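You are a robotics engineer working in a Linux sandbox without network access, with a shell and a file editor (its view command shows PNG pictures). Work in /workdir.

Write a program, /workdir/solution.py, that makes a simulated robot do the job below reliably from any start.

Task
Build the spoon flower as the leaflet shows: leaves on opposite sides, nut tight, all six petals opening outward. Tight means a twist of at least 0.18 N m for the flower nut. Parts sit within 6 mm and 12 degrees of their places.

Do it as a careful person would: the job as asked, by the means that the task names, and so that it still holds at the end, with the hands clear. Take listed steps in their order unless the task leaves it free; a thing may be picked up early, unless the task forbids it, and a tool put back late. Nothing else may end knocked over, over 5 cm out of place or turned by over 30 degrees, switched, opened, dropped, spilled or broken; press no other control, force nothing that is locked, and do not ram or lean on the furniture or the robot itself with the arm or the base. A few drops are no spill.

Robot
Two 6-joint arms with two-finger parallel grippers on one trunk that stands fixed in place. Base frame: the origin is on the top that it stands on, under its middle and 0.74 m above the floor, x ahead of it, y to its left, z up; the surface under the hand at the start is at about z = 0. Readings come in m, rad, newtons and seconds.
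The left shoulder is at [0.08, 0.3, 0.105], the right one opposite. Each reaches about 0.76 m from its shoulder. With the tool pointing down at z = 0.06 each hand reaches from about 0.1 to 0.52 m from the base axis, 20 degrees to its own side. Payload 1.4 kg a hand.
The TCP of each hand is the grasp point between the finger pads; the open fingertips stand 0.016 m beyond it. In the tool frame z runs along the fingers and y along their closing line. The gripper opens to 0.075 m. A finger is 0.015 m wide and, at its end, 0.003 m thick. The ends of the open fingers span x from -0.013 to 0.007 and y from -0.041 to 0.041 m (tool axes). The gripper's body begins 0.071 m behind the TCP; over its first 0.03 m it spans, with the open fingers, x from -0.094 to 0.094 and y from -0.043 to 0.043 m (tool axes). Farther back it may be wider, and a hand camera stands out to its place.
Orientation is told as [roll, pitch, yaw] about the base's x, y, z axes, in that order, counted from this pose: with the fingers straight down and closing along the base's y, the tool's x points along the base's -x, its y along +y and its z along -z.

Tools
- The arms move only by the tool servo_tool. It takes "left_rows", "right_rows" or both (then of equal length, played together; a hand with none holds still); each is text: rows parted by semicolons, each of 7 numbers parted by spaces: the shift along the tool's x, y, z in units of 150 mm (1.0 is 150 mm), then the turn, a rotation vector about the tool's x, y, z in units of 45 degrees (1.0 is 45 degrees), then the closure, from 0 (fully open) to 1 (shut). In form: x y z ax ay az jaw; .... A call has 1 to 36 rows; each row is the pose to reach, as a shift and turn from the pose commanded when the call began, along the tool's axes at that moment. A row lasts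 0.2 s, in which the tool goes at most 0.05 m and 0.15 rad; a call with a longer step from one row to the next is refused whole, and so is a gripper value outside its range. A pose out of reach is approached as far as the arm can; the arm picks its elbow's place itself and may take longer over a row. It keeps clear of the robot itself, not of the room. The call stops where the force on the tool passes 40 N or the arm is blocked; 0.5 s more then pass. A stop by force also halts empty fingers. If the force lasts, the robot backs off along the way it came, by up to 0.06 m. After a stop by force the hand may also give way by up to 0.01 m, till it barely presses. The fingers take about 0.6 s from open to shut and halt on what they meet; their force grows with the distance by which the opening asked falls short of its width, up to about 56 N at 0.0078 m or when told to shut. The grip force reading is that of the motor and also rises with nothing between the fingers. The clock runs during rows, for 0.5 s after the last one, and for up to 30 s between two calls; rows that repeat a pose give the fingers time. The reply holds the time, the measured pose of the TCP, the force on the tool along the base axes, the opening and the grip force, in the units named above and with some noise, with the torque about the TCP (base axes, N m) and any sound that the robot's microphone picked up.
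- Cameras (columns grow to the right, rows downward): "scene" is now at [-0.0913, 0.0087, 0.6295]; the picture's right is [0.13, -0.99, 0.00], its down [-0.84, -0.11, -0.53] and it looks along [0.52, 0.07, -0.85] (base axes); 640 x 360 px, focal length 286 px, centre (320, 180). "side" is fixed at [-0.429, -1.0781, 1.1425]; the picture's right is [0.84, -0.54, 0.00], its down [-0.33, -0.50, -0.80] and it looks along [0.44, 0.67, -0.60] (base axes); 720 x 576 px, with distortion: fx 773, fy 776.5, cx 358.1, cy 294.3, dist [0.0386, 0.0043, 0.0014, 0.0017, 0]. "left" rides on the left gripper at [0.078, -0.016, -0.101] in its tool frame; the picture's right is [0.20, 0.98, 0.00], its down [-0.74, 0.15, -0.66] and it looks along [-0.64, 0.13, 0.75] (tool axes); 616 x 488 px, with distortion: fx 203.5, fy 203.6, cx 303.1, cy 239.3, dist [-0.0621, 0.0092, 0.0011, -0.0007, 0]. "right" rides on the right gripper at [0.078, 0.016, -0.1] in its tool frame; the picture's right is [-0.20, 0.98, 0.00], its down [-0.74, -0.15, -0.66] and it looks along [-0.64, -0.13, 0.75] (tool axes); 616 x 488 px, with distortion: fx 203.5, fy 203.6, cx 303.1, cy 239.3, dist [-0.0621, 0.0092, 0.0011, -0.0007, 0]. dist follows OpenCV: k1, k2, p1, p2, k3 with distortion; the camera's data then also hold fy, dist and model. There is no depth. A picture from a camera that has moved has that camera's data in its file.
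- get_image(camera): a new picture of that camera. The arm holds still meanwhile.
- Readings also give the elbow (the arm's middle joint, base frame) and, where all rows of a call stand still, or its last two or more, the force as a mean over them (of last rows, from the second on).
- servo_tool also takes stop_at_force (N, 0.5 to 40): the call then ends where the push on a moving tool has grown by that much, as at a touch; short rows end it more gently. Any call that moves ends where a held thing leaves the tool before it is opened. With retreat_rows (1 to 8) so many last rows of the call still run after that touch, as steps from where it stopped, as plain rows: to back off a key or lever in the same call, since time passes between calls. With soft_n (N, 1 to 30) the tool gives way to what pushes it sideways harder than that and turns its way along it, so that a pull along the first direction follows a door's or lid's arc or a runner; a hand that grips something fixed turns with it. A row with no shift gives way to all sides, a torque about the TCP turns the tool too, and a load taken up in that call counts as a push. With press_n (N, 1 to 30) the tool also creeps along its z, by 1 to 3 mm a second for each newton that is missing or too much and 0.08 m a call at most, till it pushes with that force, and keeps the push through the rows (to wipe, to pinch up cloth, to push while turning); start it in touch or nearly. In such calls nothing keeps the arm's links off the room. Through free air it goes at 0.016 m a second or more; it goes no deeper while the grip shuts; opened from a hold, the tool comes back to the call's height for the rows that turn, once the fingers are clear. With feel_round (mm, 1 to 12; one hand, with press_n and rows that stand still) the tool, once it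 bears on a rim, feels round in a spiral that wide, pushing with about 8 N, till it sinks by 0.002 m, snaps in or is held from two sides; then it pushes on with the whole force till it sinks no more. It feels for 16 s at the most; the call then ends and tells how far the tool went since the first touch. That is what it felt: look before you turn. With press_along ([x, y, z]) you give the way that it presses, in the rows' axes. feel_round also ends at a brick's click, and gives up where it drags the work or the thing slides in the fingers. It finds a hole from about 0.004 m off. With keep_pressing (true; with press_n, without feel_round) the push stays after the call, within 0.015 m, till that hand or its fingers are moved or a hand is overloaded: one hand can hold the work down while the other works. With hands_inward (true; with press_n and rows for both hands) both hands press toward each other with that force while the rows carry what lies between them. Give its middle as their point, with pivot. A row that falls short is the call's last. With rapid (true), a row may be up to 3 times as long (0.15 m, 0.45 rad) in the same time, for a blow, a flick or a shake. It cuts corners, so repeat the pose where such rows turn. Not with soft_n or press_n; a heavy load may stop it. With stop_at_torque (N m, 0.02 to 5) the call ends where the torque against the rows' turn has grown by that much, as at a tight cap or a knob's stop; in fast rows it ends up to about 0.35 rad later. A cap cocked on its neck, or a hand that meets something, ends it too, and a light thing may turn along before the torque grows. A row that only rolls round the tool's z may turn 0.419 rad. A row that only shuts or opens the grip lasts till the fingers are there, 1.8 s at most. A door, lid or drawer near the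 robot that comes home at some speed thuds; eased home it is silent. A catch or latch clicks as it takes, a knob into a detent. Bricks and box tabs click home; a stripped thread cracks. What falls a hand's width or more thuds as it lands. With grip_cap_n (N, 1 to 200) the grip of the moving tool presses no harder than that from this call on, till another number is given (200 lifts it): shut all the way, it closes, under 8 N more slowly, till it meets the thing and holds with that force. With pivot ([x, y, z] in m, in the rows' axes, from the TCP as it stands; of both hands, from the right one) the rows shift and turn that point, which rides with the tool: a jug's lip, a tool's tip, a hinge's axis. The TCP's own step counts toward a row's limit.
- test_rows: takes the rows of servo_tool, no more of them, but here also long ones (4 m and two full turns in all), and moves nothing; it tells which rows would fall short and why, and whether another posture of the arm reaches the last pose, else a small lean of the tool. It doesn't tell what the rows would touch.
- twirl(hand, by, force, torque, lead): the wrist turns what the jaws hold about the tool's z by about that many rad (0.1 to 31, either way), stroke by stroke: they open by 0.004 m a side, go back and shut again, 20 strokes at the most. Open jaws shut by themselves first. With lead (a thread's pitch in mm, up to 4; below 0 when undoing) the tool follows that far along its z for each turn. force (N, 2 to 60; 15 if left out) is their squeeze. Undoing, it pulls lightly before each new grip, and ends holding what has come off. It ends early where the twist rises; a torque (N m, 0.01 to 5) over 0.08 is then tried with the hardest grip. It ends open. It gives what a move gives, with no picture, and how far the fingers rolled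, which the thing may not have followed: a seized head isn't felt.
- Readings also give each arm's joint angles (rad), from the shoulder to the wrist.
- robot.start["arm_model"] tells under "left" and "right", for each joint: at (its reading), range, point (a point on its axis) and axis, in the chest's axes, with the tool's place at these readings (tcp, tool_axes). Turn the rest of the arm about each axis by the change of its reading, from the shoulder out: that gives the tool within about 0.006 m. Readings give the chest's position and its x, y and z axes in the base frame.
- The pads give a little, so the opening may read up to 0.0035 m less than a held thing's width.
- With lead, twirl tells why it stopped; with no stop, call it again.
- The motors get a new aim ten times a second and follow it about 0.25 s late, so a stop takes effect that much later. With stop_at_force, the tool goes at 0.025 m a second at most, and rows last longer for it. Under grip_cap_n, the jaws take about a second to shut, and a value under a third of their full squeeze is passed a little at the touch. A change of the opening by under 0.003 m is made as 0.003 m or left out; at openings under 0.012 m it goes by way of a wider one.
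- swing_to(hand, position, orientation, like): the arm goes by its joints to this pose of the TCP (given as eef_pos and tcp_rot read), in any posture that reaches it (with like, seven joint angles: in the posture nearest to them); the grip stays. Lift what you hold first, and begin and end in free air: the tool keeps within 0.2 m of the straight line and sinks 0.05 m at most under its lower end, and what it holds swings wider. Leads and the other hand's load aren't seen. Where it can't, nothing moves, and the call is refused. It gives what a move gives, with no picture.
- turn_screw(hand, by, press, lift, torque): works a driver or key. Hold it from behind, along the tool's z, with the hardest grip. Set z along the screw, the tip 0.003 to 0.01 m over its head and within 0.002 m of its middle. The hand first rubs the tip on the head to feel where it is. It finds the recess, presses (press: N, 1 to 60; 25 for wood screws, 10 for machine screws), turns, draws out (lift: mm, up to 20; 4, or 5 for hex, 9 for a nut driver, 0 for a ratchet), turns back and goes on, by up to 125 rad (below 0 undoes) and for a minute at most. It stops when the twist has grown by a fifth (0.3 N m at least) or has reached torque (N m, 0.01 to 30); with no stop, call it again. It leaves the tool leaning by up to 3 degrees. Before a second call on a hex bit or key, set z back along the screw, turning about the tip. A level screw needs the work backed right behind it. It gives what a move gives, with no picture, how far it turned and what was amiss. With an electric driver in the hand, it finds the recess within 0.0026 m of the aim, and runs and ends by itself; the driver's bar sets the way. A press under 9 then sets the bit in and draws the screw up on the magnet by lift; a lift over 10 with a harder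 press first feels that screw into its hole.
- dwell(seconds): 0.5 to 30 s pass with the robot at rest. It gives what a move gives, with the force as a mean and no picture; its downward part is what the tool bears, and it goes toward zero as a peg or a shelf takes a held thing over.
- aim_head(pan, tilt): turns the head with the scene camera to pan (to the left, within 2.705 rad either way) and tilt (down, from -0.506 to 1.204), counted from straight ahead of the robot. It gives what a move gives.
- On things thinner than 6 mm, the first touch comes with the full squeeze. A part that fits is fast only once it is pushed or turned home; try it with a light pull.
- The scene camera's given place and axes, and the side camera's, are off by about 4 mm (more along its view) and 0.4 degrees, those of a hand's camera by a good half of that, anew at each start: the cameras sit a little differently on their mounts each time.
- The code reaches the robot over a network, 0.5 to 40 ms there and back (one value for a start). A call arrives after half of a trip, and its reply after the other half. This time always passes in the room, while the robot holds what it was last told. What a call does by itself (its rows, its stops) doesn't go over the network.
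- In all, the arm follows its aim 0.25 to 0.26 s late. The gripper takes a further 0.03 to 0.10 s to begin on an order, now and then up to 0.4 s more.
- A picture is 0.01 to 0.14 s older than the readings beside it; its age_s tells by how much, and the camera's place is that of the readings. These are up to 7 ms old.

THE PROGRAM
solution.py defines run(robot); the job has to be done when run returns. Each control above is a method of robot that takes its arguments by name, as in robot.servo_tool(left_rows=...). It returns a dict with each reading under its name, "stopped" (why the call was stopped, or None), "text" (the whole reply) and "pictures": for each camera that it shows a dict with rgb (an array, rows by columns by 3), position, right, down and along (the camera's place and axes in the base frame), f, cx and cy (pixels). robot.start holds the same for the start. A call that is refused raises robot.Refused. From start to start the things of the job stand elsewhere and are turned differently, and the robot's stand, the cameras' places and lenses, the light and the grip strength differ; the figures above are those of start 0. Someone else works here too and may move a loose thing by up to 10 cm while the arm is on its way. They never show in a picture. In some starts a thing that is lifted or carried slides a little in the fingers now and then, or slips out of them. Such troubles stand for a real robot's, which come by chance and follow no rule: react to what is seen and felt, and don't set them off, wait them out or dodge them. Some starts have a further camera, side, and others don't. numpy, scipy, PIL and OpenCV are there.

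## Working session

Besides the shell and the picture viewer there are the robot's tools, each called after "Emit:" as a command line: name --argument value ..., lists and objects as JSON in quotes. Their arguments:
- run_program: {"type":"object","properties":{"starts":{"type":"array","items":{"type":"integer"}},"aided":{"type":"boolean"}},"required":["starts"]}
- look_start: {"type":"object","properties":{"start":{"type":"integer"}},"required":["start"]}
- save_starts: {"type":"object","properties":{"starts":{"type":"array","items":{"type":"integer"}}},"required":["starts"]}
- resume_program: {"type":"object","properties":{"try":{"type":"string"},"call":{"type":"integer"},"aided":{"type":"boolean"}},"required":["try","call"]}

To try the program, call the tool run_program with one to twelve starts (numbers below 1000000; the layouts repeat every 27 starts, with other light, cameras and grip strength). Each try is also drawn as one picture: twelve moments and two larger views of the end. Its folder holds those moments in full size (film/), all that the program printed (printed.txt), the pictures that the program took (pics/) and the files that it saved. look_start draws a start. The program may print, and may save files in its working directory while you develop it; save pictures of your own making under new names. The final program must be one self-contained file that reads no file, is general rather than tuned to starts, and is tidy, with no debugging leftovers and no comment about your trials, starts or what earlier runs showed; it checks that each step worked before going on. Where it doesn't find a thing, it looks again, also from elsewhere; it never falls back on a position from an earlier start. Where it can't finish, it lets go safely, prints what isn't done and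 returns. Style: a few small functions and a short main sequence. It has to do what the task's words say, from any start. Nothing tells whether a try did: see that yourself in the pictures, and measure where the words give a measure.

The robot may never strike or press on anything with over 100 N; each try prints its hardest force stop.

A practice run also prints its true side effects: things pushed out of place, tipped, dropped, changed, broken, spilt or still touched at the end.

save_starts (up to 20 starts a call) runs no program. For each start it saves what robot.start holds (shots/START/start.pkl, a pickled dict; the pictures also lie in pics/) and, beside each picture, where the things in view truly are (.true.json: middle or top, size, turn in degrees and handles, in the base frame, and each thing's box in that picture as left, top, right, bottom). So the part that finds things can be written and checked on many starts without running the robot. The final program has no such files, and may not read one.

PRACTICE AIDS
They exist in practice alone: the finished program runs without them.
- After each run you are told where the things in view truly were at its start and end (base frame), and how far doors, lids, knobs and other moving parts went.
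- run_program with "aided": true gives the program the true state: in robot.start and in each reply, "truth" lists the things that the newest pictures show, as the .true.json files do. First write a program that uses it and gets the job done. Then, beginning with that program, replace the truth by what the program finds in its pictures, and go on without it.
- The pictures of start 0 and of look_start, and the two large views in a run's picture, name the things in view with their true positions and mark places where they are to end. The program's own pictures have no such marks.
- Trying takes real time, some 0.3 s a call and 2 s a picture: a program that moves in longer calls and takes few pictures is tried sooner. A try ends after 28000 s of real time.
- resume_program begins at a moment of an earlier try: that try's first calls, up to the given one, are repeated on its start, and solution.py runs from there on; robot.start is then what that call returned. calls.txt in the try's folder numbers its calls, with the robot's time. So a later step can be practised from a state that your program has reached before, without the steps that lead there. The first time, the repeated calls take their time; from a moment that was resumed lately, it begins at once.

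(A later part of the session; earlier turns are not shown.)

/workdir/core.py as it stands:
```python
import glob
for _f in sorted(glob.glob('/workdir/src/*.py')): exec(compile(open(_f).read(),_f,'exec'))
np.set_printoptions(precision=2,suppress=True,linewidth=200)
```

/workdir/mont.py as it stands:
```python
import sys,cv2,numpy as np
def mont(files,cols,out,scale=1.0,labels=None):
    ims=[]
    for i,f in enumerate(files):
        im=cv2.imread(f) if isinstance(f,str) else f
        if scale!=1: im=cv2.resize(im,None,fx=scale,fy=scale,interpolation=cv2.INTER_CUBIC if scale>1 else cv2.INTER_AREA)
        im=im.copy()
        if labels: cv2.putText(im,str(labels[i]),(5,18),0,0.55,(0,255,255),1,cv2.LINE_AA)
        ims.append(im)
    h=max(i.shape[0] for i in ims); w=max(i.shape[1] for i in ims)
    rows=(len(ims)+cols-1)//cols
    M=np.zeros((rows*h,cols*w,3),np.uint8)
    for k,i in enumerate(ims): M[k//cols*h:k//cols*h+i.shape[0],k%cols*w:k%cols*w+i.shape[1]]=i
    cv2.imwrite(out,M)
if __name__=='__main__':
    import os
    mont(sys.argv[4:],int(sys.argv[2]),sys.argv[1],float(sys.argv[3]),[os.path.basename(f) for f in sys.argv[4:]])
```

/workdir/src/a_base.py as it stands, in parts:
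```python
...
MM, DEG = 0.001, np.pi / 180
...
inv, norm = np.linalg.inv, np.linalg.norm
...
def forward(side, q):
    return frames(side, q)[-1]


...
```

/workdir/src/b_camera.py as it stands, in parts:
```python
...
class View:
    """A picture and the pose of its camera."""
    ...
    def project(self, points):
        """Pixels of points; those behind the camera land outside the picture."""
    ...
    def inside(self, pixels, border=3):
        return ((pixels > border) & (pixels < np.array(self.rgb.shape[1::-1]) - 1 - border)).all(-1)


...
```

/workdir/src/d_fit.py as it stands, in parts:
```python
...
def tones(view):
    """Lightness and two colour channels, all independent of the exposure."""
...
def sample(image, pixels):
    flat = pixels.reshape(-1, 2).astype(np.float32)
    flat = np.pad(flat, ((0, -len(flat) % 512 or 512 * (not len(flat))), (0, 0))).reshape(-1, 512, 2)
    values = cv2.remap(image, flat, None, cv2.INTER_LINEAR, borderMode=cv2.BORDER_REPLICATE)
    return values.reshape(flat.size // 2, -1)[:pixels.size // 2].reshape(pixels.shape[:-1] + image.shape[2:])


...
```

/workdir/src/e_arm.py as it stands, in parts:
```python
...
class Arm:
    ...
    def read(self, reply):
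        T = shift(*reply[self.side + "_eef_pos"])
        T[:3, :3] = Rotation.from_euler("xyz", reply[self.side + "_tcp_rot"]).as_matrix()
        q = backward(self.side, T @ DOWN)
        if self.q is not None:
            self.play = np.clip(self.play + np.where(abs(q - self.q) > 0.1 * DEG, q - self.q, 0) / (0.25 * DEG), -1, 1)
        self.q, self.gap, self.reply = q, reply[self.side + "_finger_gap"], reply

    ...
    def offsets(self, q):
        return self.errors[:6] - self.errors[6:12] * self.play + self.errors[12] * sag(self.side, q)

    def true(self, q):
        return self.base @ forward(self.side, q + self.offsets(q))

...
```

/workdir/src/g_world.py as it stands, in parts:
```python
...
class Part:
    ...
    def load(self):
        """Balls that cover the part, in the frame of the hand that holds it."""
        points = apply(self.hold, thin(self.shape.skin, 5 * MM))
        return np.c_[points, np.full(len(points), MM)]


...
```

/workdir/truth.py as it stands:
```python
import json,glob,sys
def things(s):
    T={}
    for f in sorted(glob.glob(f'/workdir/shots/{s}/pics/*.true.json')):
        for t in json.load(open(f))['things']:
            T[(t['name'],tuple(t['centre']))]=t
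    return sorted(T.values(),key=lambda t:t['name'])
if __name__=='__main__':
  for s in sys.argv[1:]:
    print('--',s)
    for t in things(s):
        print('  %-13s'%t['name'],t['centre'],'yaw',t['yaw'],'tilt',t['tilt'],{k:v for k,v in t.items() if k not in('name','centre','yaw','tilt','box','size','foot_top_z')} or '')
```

View /workdir/v/scenes0.png

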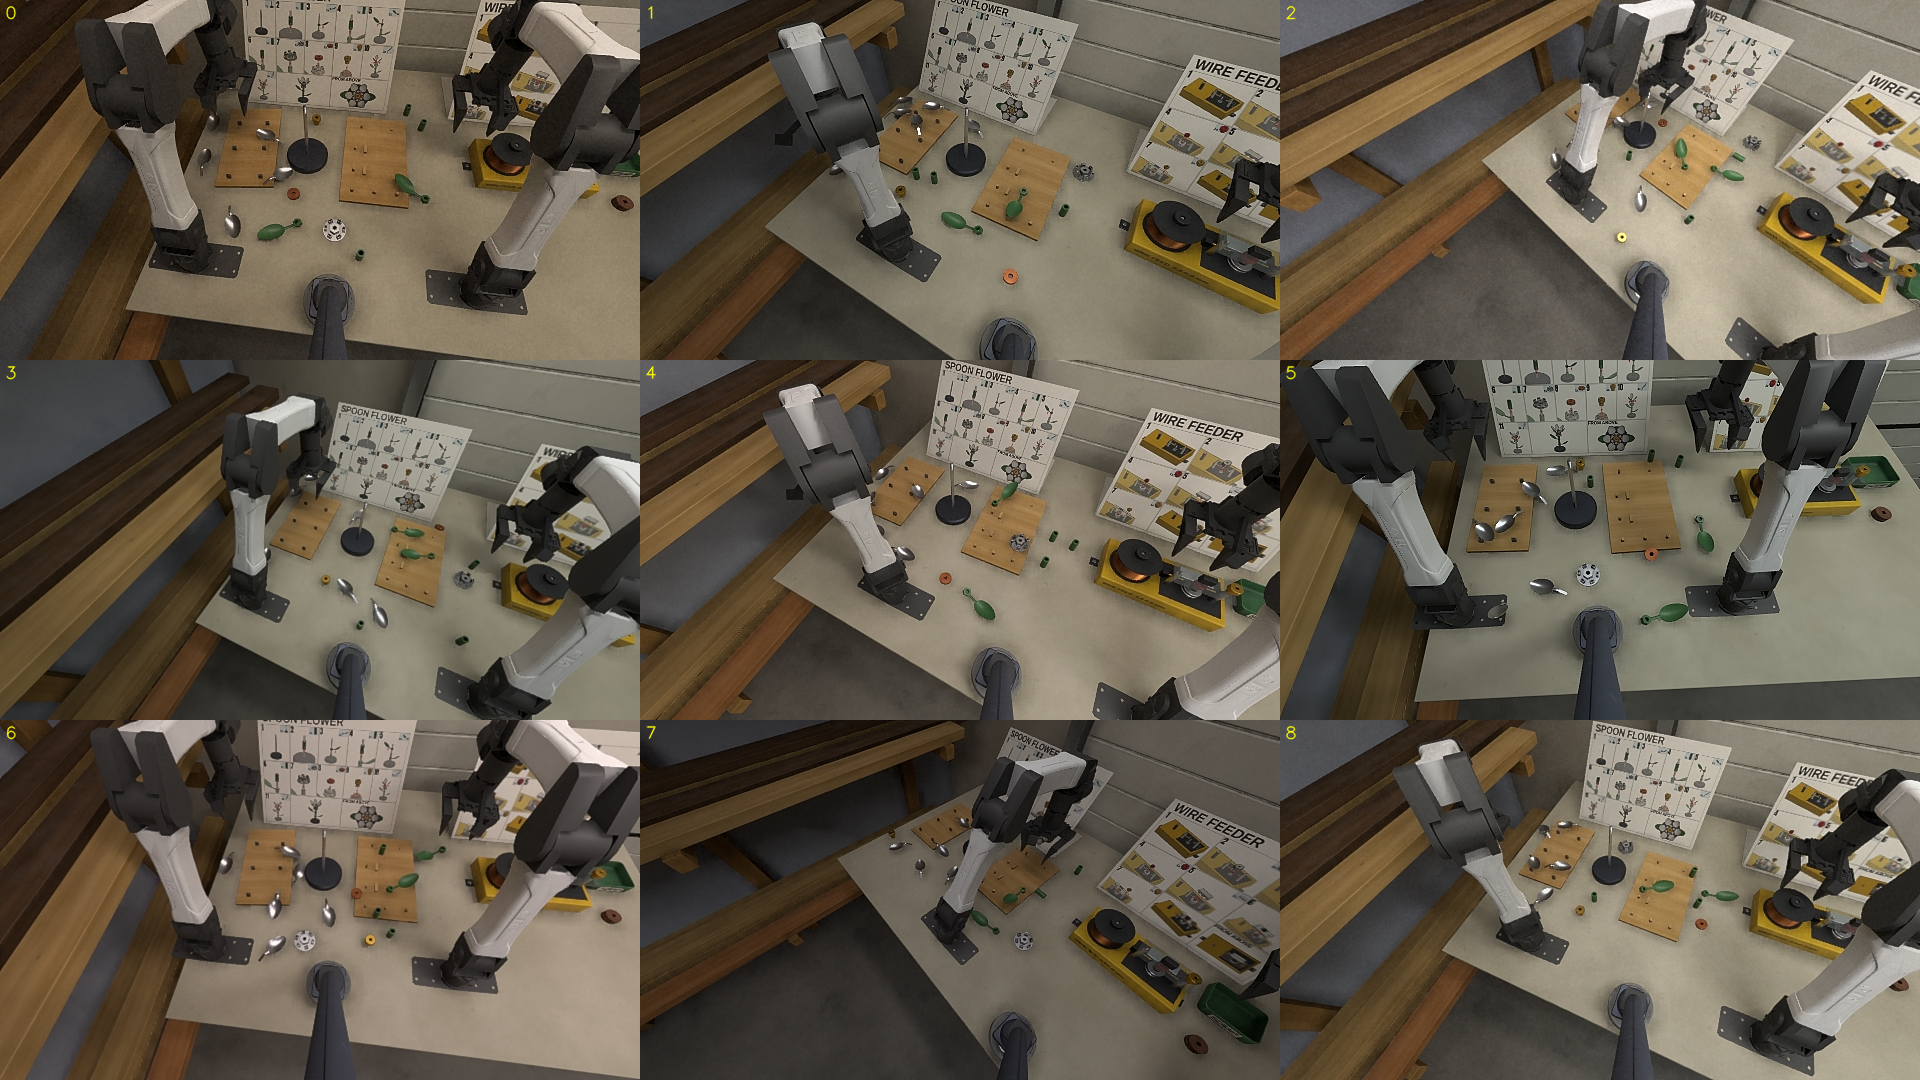

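View /workdir/v/b.png

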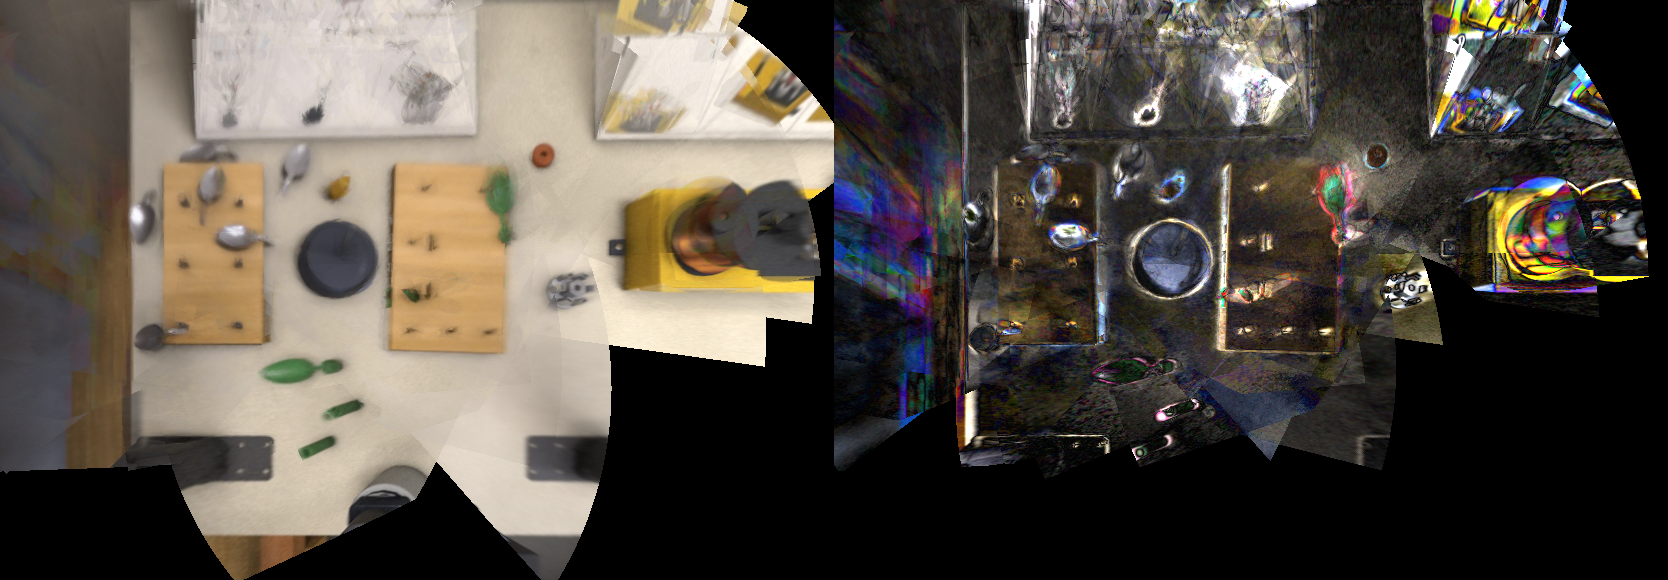

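```bash
cd /workdir; python3 truth.py 25 0 1; ls shots/1/pics; python3 - <<E
import json
print(open('/workdir/shots/25/pics/000_scene.true.json').read()[:1500])
E
```

```text
-- 25
  centre disc   [0.519, -0.215, 0.004] yaw -156.0 tilt 0 
  flower nut    [0.462, 0.095, 0.013] yaw -166.0 tilt 0 
  petal board   [0.37, 0.28, 0.012] yaw -90.0 tilt 0 
  petal holder  [0.315, -0.252, 0.009] yaw -32.0 tilt 0 
  spool nut     [0.38, -0.4, 0.098] yaw -90.0 tilt 0 
  spoon leaf    [0.197, 0.145, 0.012] yaw 96.0 tilt 20 
  spoon leaf    [0.434, -0.151, 0.022] yaw 9.0 tilt 20 
  spoon petal   [0.496, 0.159, 0.003] yaw -26.0 tilt 58 
  spoon petal   [0.246, 0.361, 0.007] yaw 100.0 tilt 67 
  spoon petal   [0.519, 0.287, 0.004] yaw 118.0 tilt 60 
  spoon petal   [0.389, 0.23, 0.011] yaw 91.0 tilt 48 
  spoon petal   [0.431, 0.383, 0.003] yaw 166.0 tilt 58 
  spoon petal   [0.452, 0.284, 0.013] yaw -15.0 tilt 58 
  stem sleeve   [0.086, 0.112, 0.018] yaw 22.0 tilt 0 
  stem sleeve   [0.141, 0.072, 0.018] yaw -142.0 tilt 0 
  stem sleeve   [0.304, -0.023, 0.028] yaw 31.0 tilt 0 
-- 0
  centre disc   [0.242, 0.113, 0.004] yaw 105.0 tilt 0 
  flower nut    [0.484, 0.087, 0.013] yaw 99.0 tilt 0 
  petal board   [0.379, 0.256, 0.012] yaw -83.0 tilt 0 
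  petal holder  [0.159, 0.003, 0.009] yaw 32.0 tilt 0 
  spool nut     [0.38, -0.4, 0.098] yaw -90.0 tilt 0 
  spoon leaf    [0.283, -0.175, 0.02] yaw 62.0 tilt 5 
  spoon leaf    [0.145, 0.128, 0.012] yaw 118.0 tilt 20 
  spoon petal   [0.285, 0.16, 0.007] yaw -47.0 tilt 67 
  spoon petal   [0.583, 0.395, 0.003] yaw 104.0 tilt 58 
  spoon petal   [0.459, 0.385, 0.003] yaw -178.0 tilt 58 
  spoon petal   [0.406, 0.206, 0.011] yaw 72.0 tilt 48 
  spoon petal   [0.152, 0.245, 0.003] yaw -154.0 tilt 58 
  spoon petal   [0.309, 0.367, 0.003] yaw 9.0 tilt 58 
  stem sleeve   [0.497, -0.215, 0.018] yaw -169.0 tilt 0 
  stem sleeve   [0.552, -0.175, 0.018] yaw -29.0 tilt 0 
  stem sleeve   [0.102, -0.057, 0.018] yaw 176.0 tilt 0 
-- 1
  centre disc   [0.13, 0.052, 0.004] yaw 177.0 tilt 0 
  flower nut    [0.18, 0.379, 0.013] yaw 11.0 tilt 0 
  petal holder  [0.482, 0.002, 0.009] yaw 86.0 tilt 0 
  roller guard  [0.368, -0.33, 0.106] yaw -90.0 tilt 0 
  shaft nut     [0.368, -0.33, 0.082] yaw -90.0 tilt 0 
  spoon leaf    [0.294, 0.113, 0.026] yaw -179.0 tilt 13 
  spoon leaf    [0.184, 0.204, 0.012] yaw 96.0 tilt 20 
  spoon petal   [0.401, 0.487, 0.013] yaw 44.0 tilt 58 
  spoon petal   [0.493, 0.481, 0.011] yaw 122.0 tilt 48 
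  spoon petal   [0.174, 0.569, 0.003] yaw 161.0 tilt 58 
  spoon petal   [0.409, 0.567, 0.011] yaw -66.0 tilt 50 
  spoon petal   [0.482, 0.332, 0.003] yaw 60.0 tilt 58 
  spoon petal   [0.468, 0.604, 0.0] yaw -64.0 tilt 41 
  stem sleeve   [0.334, 0.009, 0.018] yaw -8.0 tilt 0 
  stem sleeve   [0.257, 0.33, 0.018] yaw -46.0 tilt 0 
  stem sleeve   [0.244, 0.379, 0.018] yaw 150.0 tilt 0 
000_left.json
000_left.png
000_left.true.json
000_right.json
000_right.png
000_right.true.json
000_scene.json
000_scene.png
000_scene.true.json
000_side.json
000_side.png
000_side.true.json
{"time_s": 0.0, "things": [{"name": "stem sleeve", "centre": [0.086, 0.112, 0.018], "size": [0.016, 0.016, 0.036], "yaw": 22.0, "tilt": 0, "foot_top_z": [0.0, 0.036], "box": [263, 242, 273, 254]}, {"name": "stem sleeve", "centre": [0.141, 0.072, 0.018], "size": [0.016, 0.016, 0.036], "yaw": -142.0, "tilt": 0, "foot_top_z": [0.0, 0.036], "box": [284, 218, 293, 230]}, {"name": "stem sleeve", "centre": [0.304, -0.023, 0.028], "size": [0.016, 0.016, 0.036], "yaw": 31.0, "tilt": 0, "foot_top_z": [0.01, 0.046], "box": [326, 155, 333, 169]}, {"name": "spoon leaf", "centre": [0.197, 0.145, 0.012], "size": [0.095, 0.036, 0.046], "yaw": 96.0, "tilt": 20, "foot_top_z": [-0.026, 0.05], "box": [237, 197, 282, 211]}, {"name": "spoon leaf", "centre": [0.434, -0.151, 0.022], "size": [0.095, 0.036, 0.046], "yaw": 9.0, "tilt": 20, "foot_top_z": [-0.016, 0.06], "box": [367, 109, 383, 141]}, {"name": "petal holder", "centre": [0.315, -0.252, 0.009], "size": [0.052, 0.052, 0.018], "yaw": -32.0, "tilt": 0, "foot_top_z": [0.0, 0.018], "box": [406, 154, 428, 174]}, {"name": "centre disc", "centre": [0.519, -0.215, 0.004], "size": [0.03, 0.03, 0.008], "yaw": -156.0, "tilt": 0, "foot_top_z": [0.0, 0.008], "box": [387, 102, 399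, 112]}, {"name": "spoon petal", "centre": [0.496, 0.159, 0.003], "size": [0.044, 0.036, 0.077], "yaw": -26.0, "tilt": 58, "foot_top_z": [-0.036, 0.042], "box": [258, 102, 276, 123]}, {"name": "spoon petal", "centre": [0.246, 0.361, 0.007], "size": [0.044, 0.036, 0.077], "yaw": 1
```

```bash
cd /workdir
python3 - <<E
from core import *
import pickle
for s in range(27):
    st=pickle.load(open(f'shots/{s}/start.pkl','rb'))
    print(s,np.array(st['left_eef_pos']),np.array(st['left_tcp_rot']),np.array(st['right_eef_pos']),st['head pan, tilt'],list(st['pictures']), np.round(st['pictures']['scene']['position'],3), round(st['pictures']['scene']['f']))
E
```

```text
0 [0.4  0.29 0.12] [-0.01  0.    0.  ] [ 0.4  -0.29  0.13] [0.127, 1.018] ['scene', 'right', 'left', 'side'] [-0.09  0.01  0.63] 286
1 [0.16 0.54 0.12] [-0.01  0.02  0.01] [ 0.4  -0.29  0.13] [0.539, 0.944] ['scene', 'right', 'left', 'side'] [-0.1   0.04  0.64] 297
2 [0.4  0.29 0.12] [-0.01  0.01  0.  ] [ 0.4  -0.29  0.13] [0.744, 1.066] ['scene', 'right', 'left', 'side'] [-0.11  0.04  0.63] 235
3 [0.4  0.29 0.12] [-0.01  0.    0.  ] [ 0.4  -0.29  0.12] [0.405, 0.949] ['scene', 'right', 'left', 'side'] [-0.09  0.03  0.63] 236
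4 [0.16 0.54 0.12] [-0.01  0.02  0.01] [ 0.4  -0.29  0.13] [0.48, 0.991] ['scene', 'right', 'left', 'side'] [-0.1   0.03  0.63] 265
5 [0.4  0.29 0.12] [-0.01  0.    0.01] [ 0.4  -0.29  0.13] [-0.044, 1.093] ['scene', 'right', 'left', 'side'] [-0.1  -0.    0.62] 282
6 [0.4  0.29 0.12] [-0.01  0.01  0.  ] [ 0.4  -0.29  0.13] [0.11, 1.093] ['scene', 'right', 'left', 'side'] [-0.1   0.01  0.62] 251
7 [0.4  0.29 0.11] [-0.01  0.    0.01] [ 0.4  -0.29  0.13] [0.853, 0.983] ['scene', 'right', 'left', 'side'] [-0.11  0.05  0.63] 229
8 [0.21 0.51 0.12] [-0.02  0.01  0.  ] [ 0.4  -0.29  0.13] [0.407, 1.026] ['scene', 'right', 'left', 'side'] [-0.1   0.03  0.63] 244
9 [0.4  0.29 0.12] [-0.01  0.    0.  ] [ 0.4  -0.29  0.12] [-0.093, 1.108] ['scene', 'right', 'left', 'side'] [-0.1  -0.01  0.62] 249
10 [0.4  0.29 0.12] [-0.01  0.01  0.  ] [ 0.4  -0.29  0.13] [-0.117, 0.986] ['scene', 'right', 'left', 'side'] [-0.09 -0.01  0.63] 272
11 [0.19 0.63 0.12] [ 0.04 -0.01  0.01] [ 0.4  -0.29  0.13] [0.876, 0.976] ['scene', 'right', 'left', 'side'] [-0.11  0.06  0.63] 257
12 [0.4  0.29 0.12] [-0.01  0.01  0.01] [ 0.4  -0.29  0.12] [0.232, 0.925] ['scene', 'right', 'left', 'side'] [-0.09  0.02  0.64] 232
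13 [0.4  0.29 0.12] [-0.01  0.    0.  ] [ 0.4  -0.29  0.12] [-0.11, 0.977] ['scene', 'right', 'left', 'side'] [-0.09 -0.01  0.63] 230
14 [0.4  0.29 0.13] [-0.01  0.    0.  ] [ 0.4  -0.29  0.13] [0.244, 0.981] ['scene', 'right', 'left', 'side'] [-0.09  0.02  0.63] 294
15 [0.4  0.29 0.12] [-0.01  0.    0.  ] [ 0.4  -0.29  0.13] [0.298, 0.939] ['scene', 'right', 'left', 'side'] [-0.09  0.02  0.64] 281
16 [0.4  0.29 0.11] [-0.01  0.    0.01] [ 0.4  -0.29  0.13] [0.185, 1.016] ['scene', 'right', 'left', 'side'] [-0.09  0.01  0.63] 291
17 [0.4  0.29 0.12] [-0.01  0.    0.01] [ 0.4  -0.29  0.13] [0.108, 1.065] ['scene', 'right', 'left', 'side'] [-0.09  0.01  0.63] 261
18 [0.4  0.29 0.13] [-0.01  0.    0.  ] [ 0.4  -0.29  0.13] [0.339, 0.96] ['scene', 'right', 'left', 'side'] [-0.09  0.02  0.63] 285
19 [0.4  0.29 0.12] [-0.01  0.    0.  ] [ 0.4  -0.29  0.13] [0.096, 1.03] ['scene', 'right', 'left', 'side'] [-0.09  0.01  0.63] 287
20 [0.4  0.29 0.11] [-0.01  0.01  0.  ] [ 0.4  -0.3   0.12] [0.337, 1.073] ['scene', 'right', 'left', 'side'] [-0.1   0.02  0.63] 293
21 [0.19 0.63 0.11] [0.01 0.01 0.02] [ 0.4  -0.29  0.13] [0.845, 0.826] ['scene', 'right', 'left', 'side'] [-0.11  0.06  0.64] 265
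22 [0.07 0.66 0.11] [ 0.01 -0.    0.01] [ 0.4  -0.29  0.13] [0.986, 0.916] ['scene', 'right', 'left', 'side'] [-0.12  0.06  0.64] 254
23 [0.4  0.29 0.12] [-0.01  0.01  0.01] [ 0.4  -0.29  0.13] [0.031, 0.885] ['scene', 'right', 'left', 'side'] [-0.08  0.    0.64] 236
24 [0.4  0.29 0.12] [-0.01  0.    0.  ] [ 0.4  -0.29  0.13] [0.087, 0.916] ['scene', 'right', 'left', 'side'] [-0.09  0.01  0.64] 253
25 [0.4  0.29 0.12] [-0.01  0.01  0.  ] [ 0.4  -0.29  0.12] [0.01, 1.052] ['scene', 'right', 'left', 'side'] [-0.09  0.    0.63] 284
26 [0.4  0.29 0.11] [-0.01  0.    0.  ] [ 0.4  -0.29  0.13] [0.375, 1.007] ['scene', 'right', 'left', 'side'] [-0.1   0.03  0.63] 253
```

```bash
cd /workdir; cat > t14.py <<E
from core import *
import pickle
from mont import mont
g=np.mgrid[0.8:-0.2:-0.005,1.1:-0.5:-0.005]; G=np.dstack([g[0],g[1],0*g[0]])
ims=[]
for s in range(27):
    st=pickle.load(open(f'shots/{s}/start.pkl','rb')); v=View(st['pictures']['scene']); px=v.project(G)
    im=sample(v.rgb,px)*v.inside(px)[...,None]; im=np.ascontiguousarray(im[...,::-1]).astype(np.uint8)
    for y in (0.8,0.4,0): im[:,int((1.1-y)/.005)]=(0,0,255)
    for x in (0.55,0): im[int((.8-x)/.005)]=(0,0,255)
    ims.append(im)
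mont(ims,6,'v/a.png',1,list(range(27)))
for pan in (0,25): print(forward('left',np.array([pan,-20,75,80,0,0])*DEG)[:3,3])
E
python3 t14.py
```

```text
[0.29 0.3  0.34]
[0.27 0.4  0.34]
```

View /workdir/v/a.png

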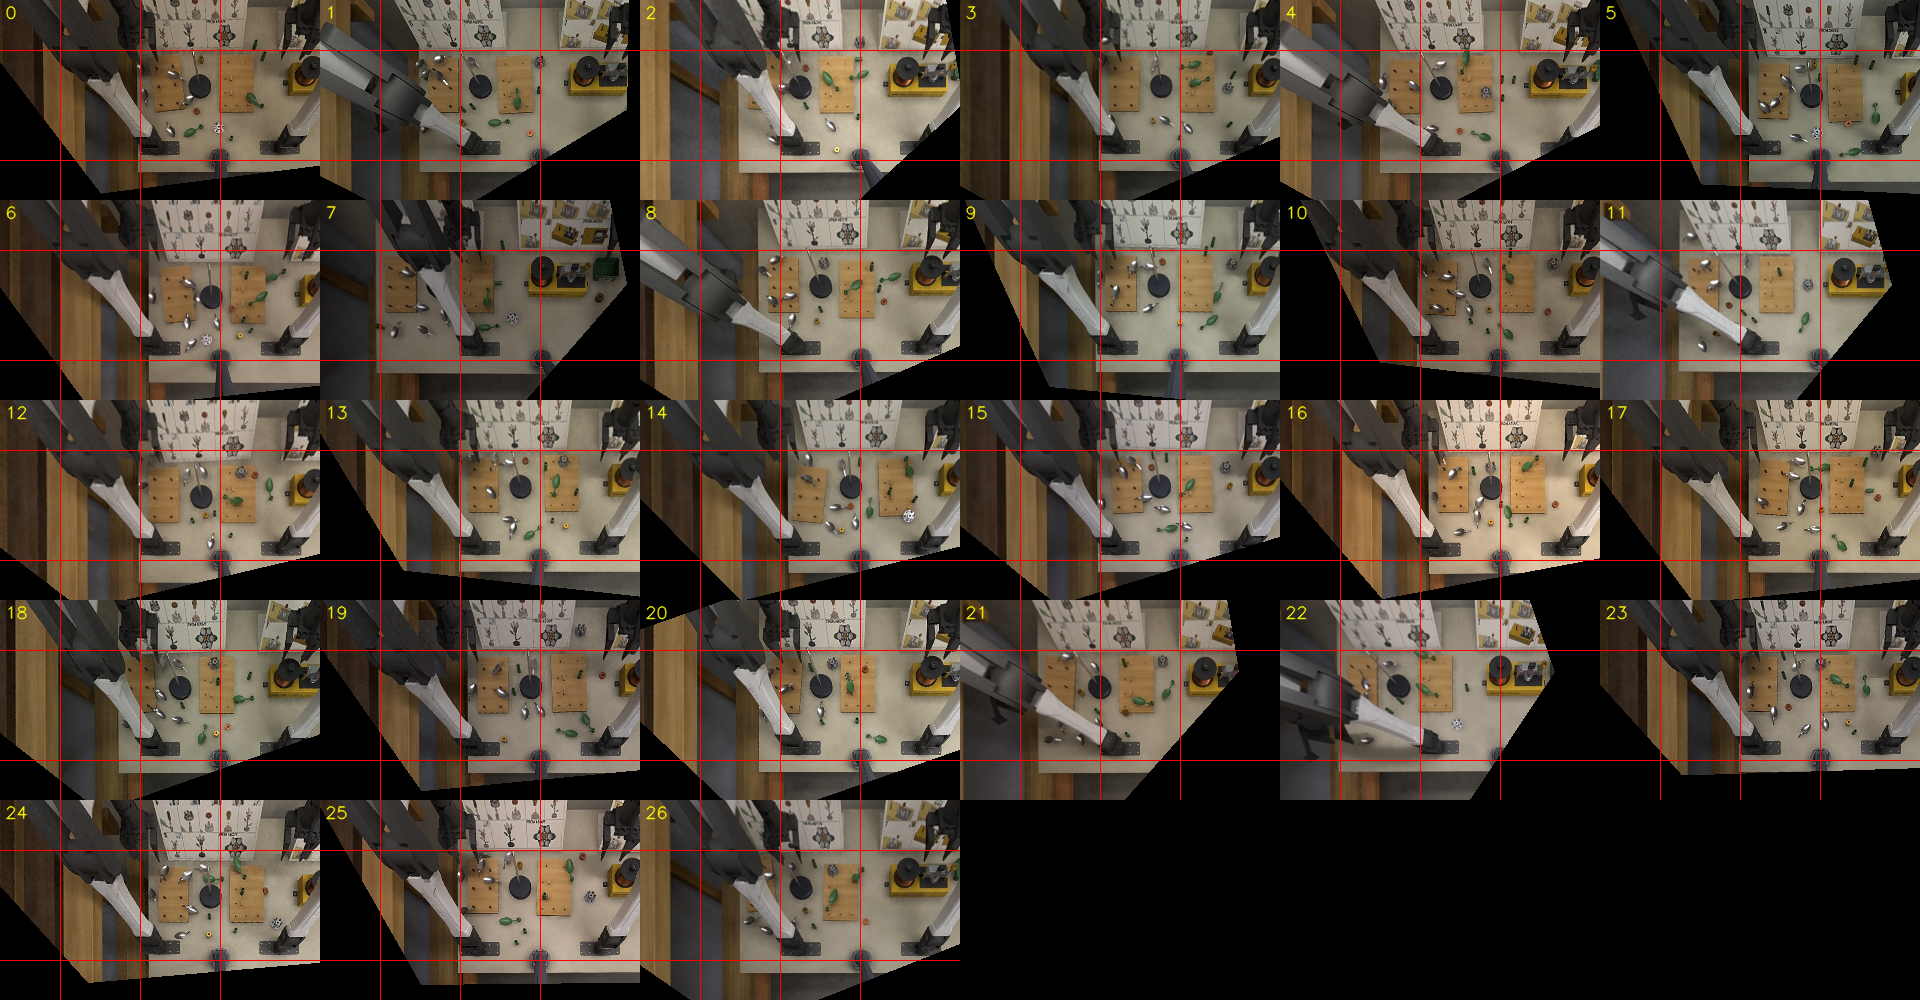

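```bash
cd /workdir; cat > t14.py <<E
from core import *
import pickle
from mont import mont
def bench_edge(view):
    x,y=np.mgrid[-0.05:0.5:0.004,-0.2:1.1:0.004]
    px=view.project(np.dstack([x,y,0*x])); tone=sample(tones(view),px); inside=view.inside(px)
    usual=np.median(tone[inside&(x<0.2)&(abs(y)<0.2)],0)
    bare=inside&(abs(tone-usual)<[0.55,0.1,0.15]).all(-1)
    n,label=cv2.connectedComponents(bare.astype(np.uint8))
    big=np.bincount(label.ravel())>400
    big[0]=False
    return y[0,np.flatnonzero(big[label].sum(0)>8)[-1]],big[label]*200+bare*55,usual
ims=[]
for s in range(27):
    st=pickle.load(open(f'shots/{s}/start.pkl','rb')); v=View(st['pictures']['scene']); e,m,u=bench_edge(v); print(s,round(e,3),u)
    ims.append(np.dstack([m[::-1,::-1]]*3).astype(np.uint8))
mont(ims,5,'v/a.png',1,list(range(27)))
E
python3 t14.py
```

```text
0 0.412 [4.88 0.2  0.49]
1 0.6 [4.96 0.08 0.34]
2 0.604 [5.24 0.1  0.3 ]
3 0.408 [4.96 0.06 0.29]
4 0.6 [5.03 0.13 0.34]
5 0.356 [4.89 0.02 0.26]
6 0.356 [4.93 0.19 0.35]
7 0.82 [4.73 0.12 0.29]
8 0.504 [5.1  0.1  0.31]
9 0.56 [5.11 0.02 0.23]
10 0.412 [4.85 0.18 0.4 ]
11 0.704 [5.12 0.06 0.24]
12 0.408 [5.08 0.16 0.36]
13 0.404 [5.1  0.1  0.35]
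14 0.36 [5.05 0.08 0.29]
15 0.504 [5.09 0.1  0.23]
16 0.356 [5.22 0.22 0.45]
17 0.356 [5.06 0.17 0.46]
18 0.508 [5.01 0.05 0.29]
19 0.36 [4.96 0.14 0.26]
20 0.504 [5.16 0.09 0.31]
21 0.708 [5.01 0.17 0.37]
22 0.804 [5.1  0.11 0.24]
23 0.5 [5.   0.12 0.27]
24 0.356 [5.08 0.13 0.29]
25 0.408 [5.14 0.18 0.3 ]
26 0.6 [5.03 0.11 0.28]
```

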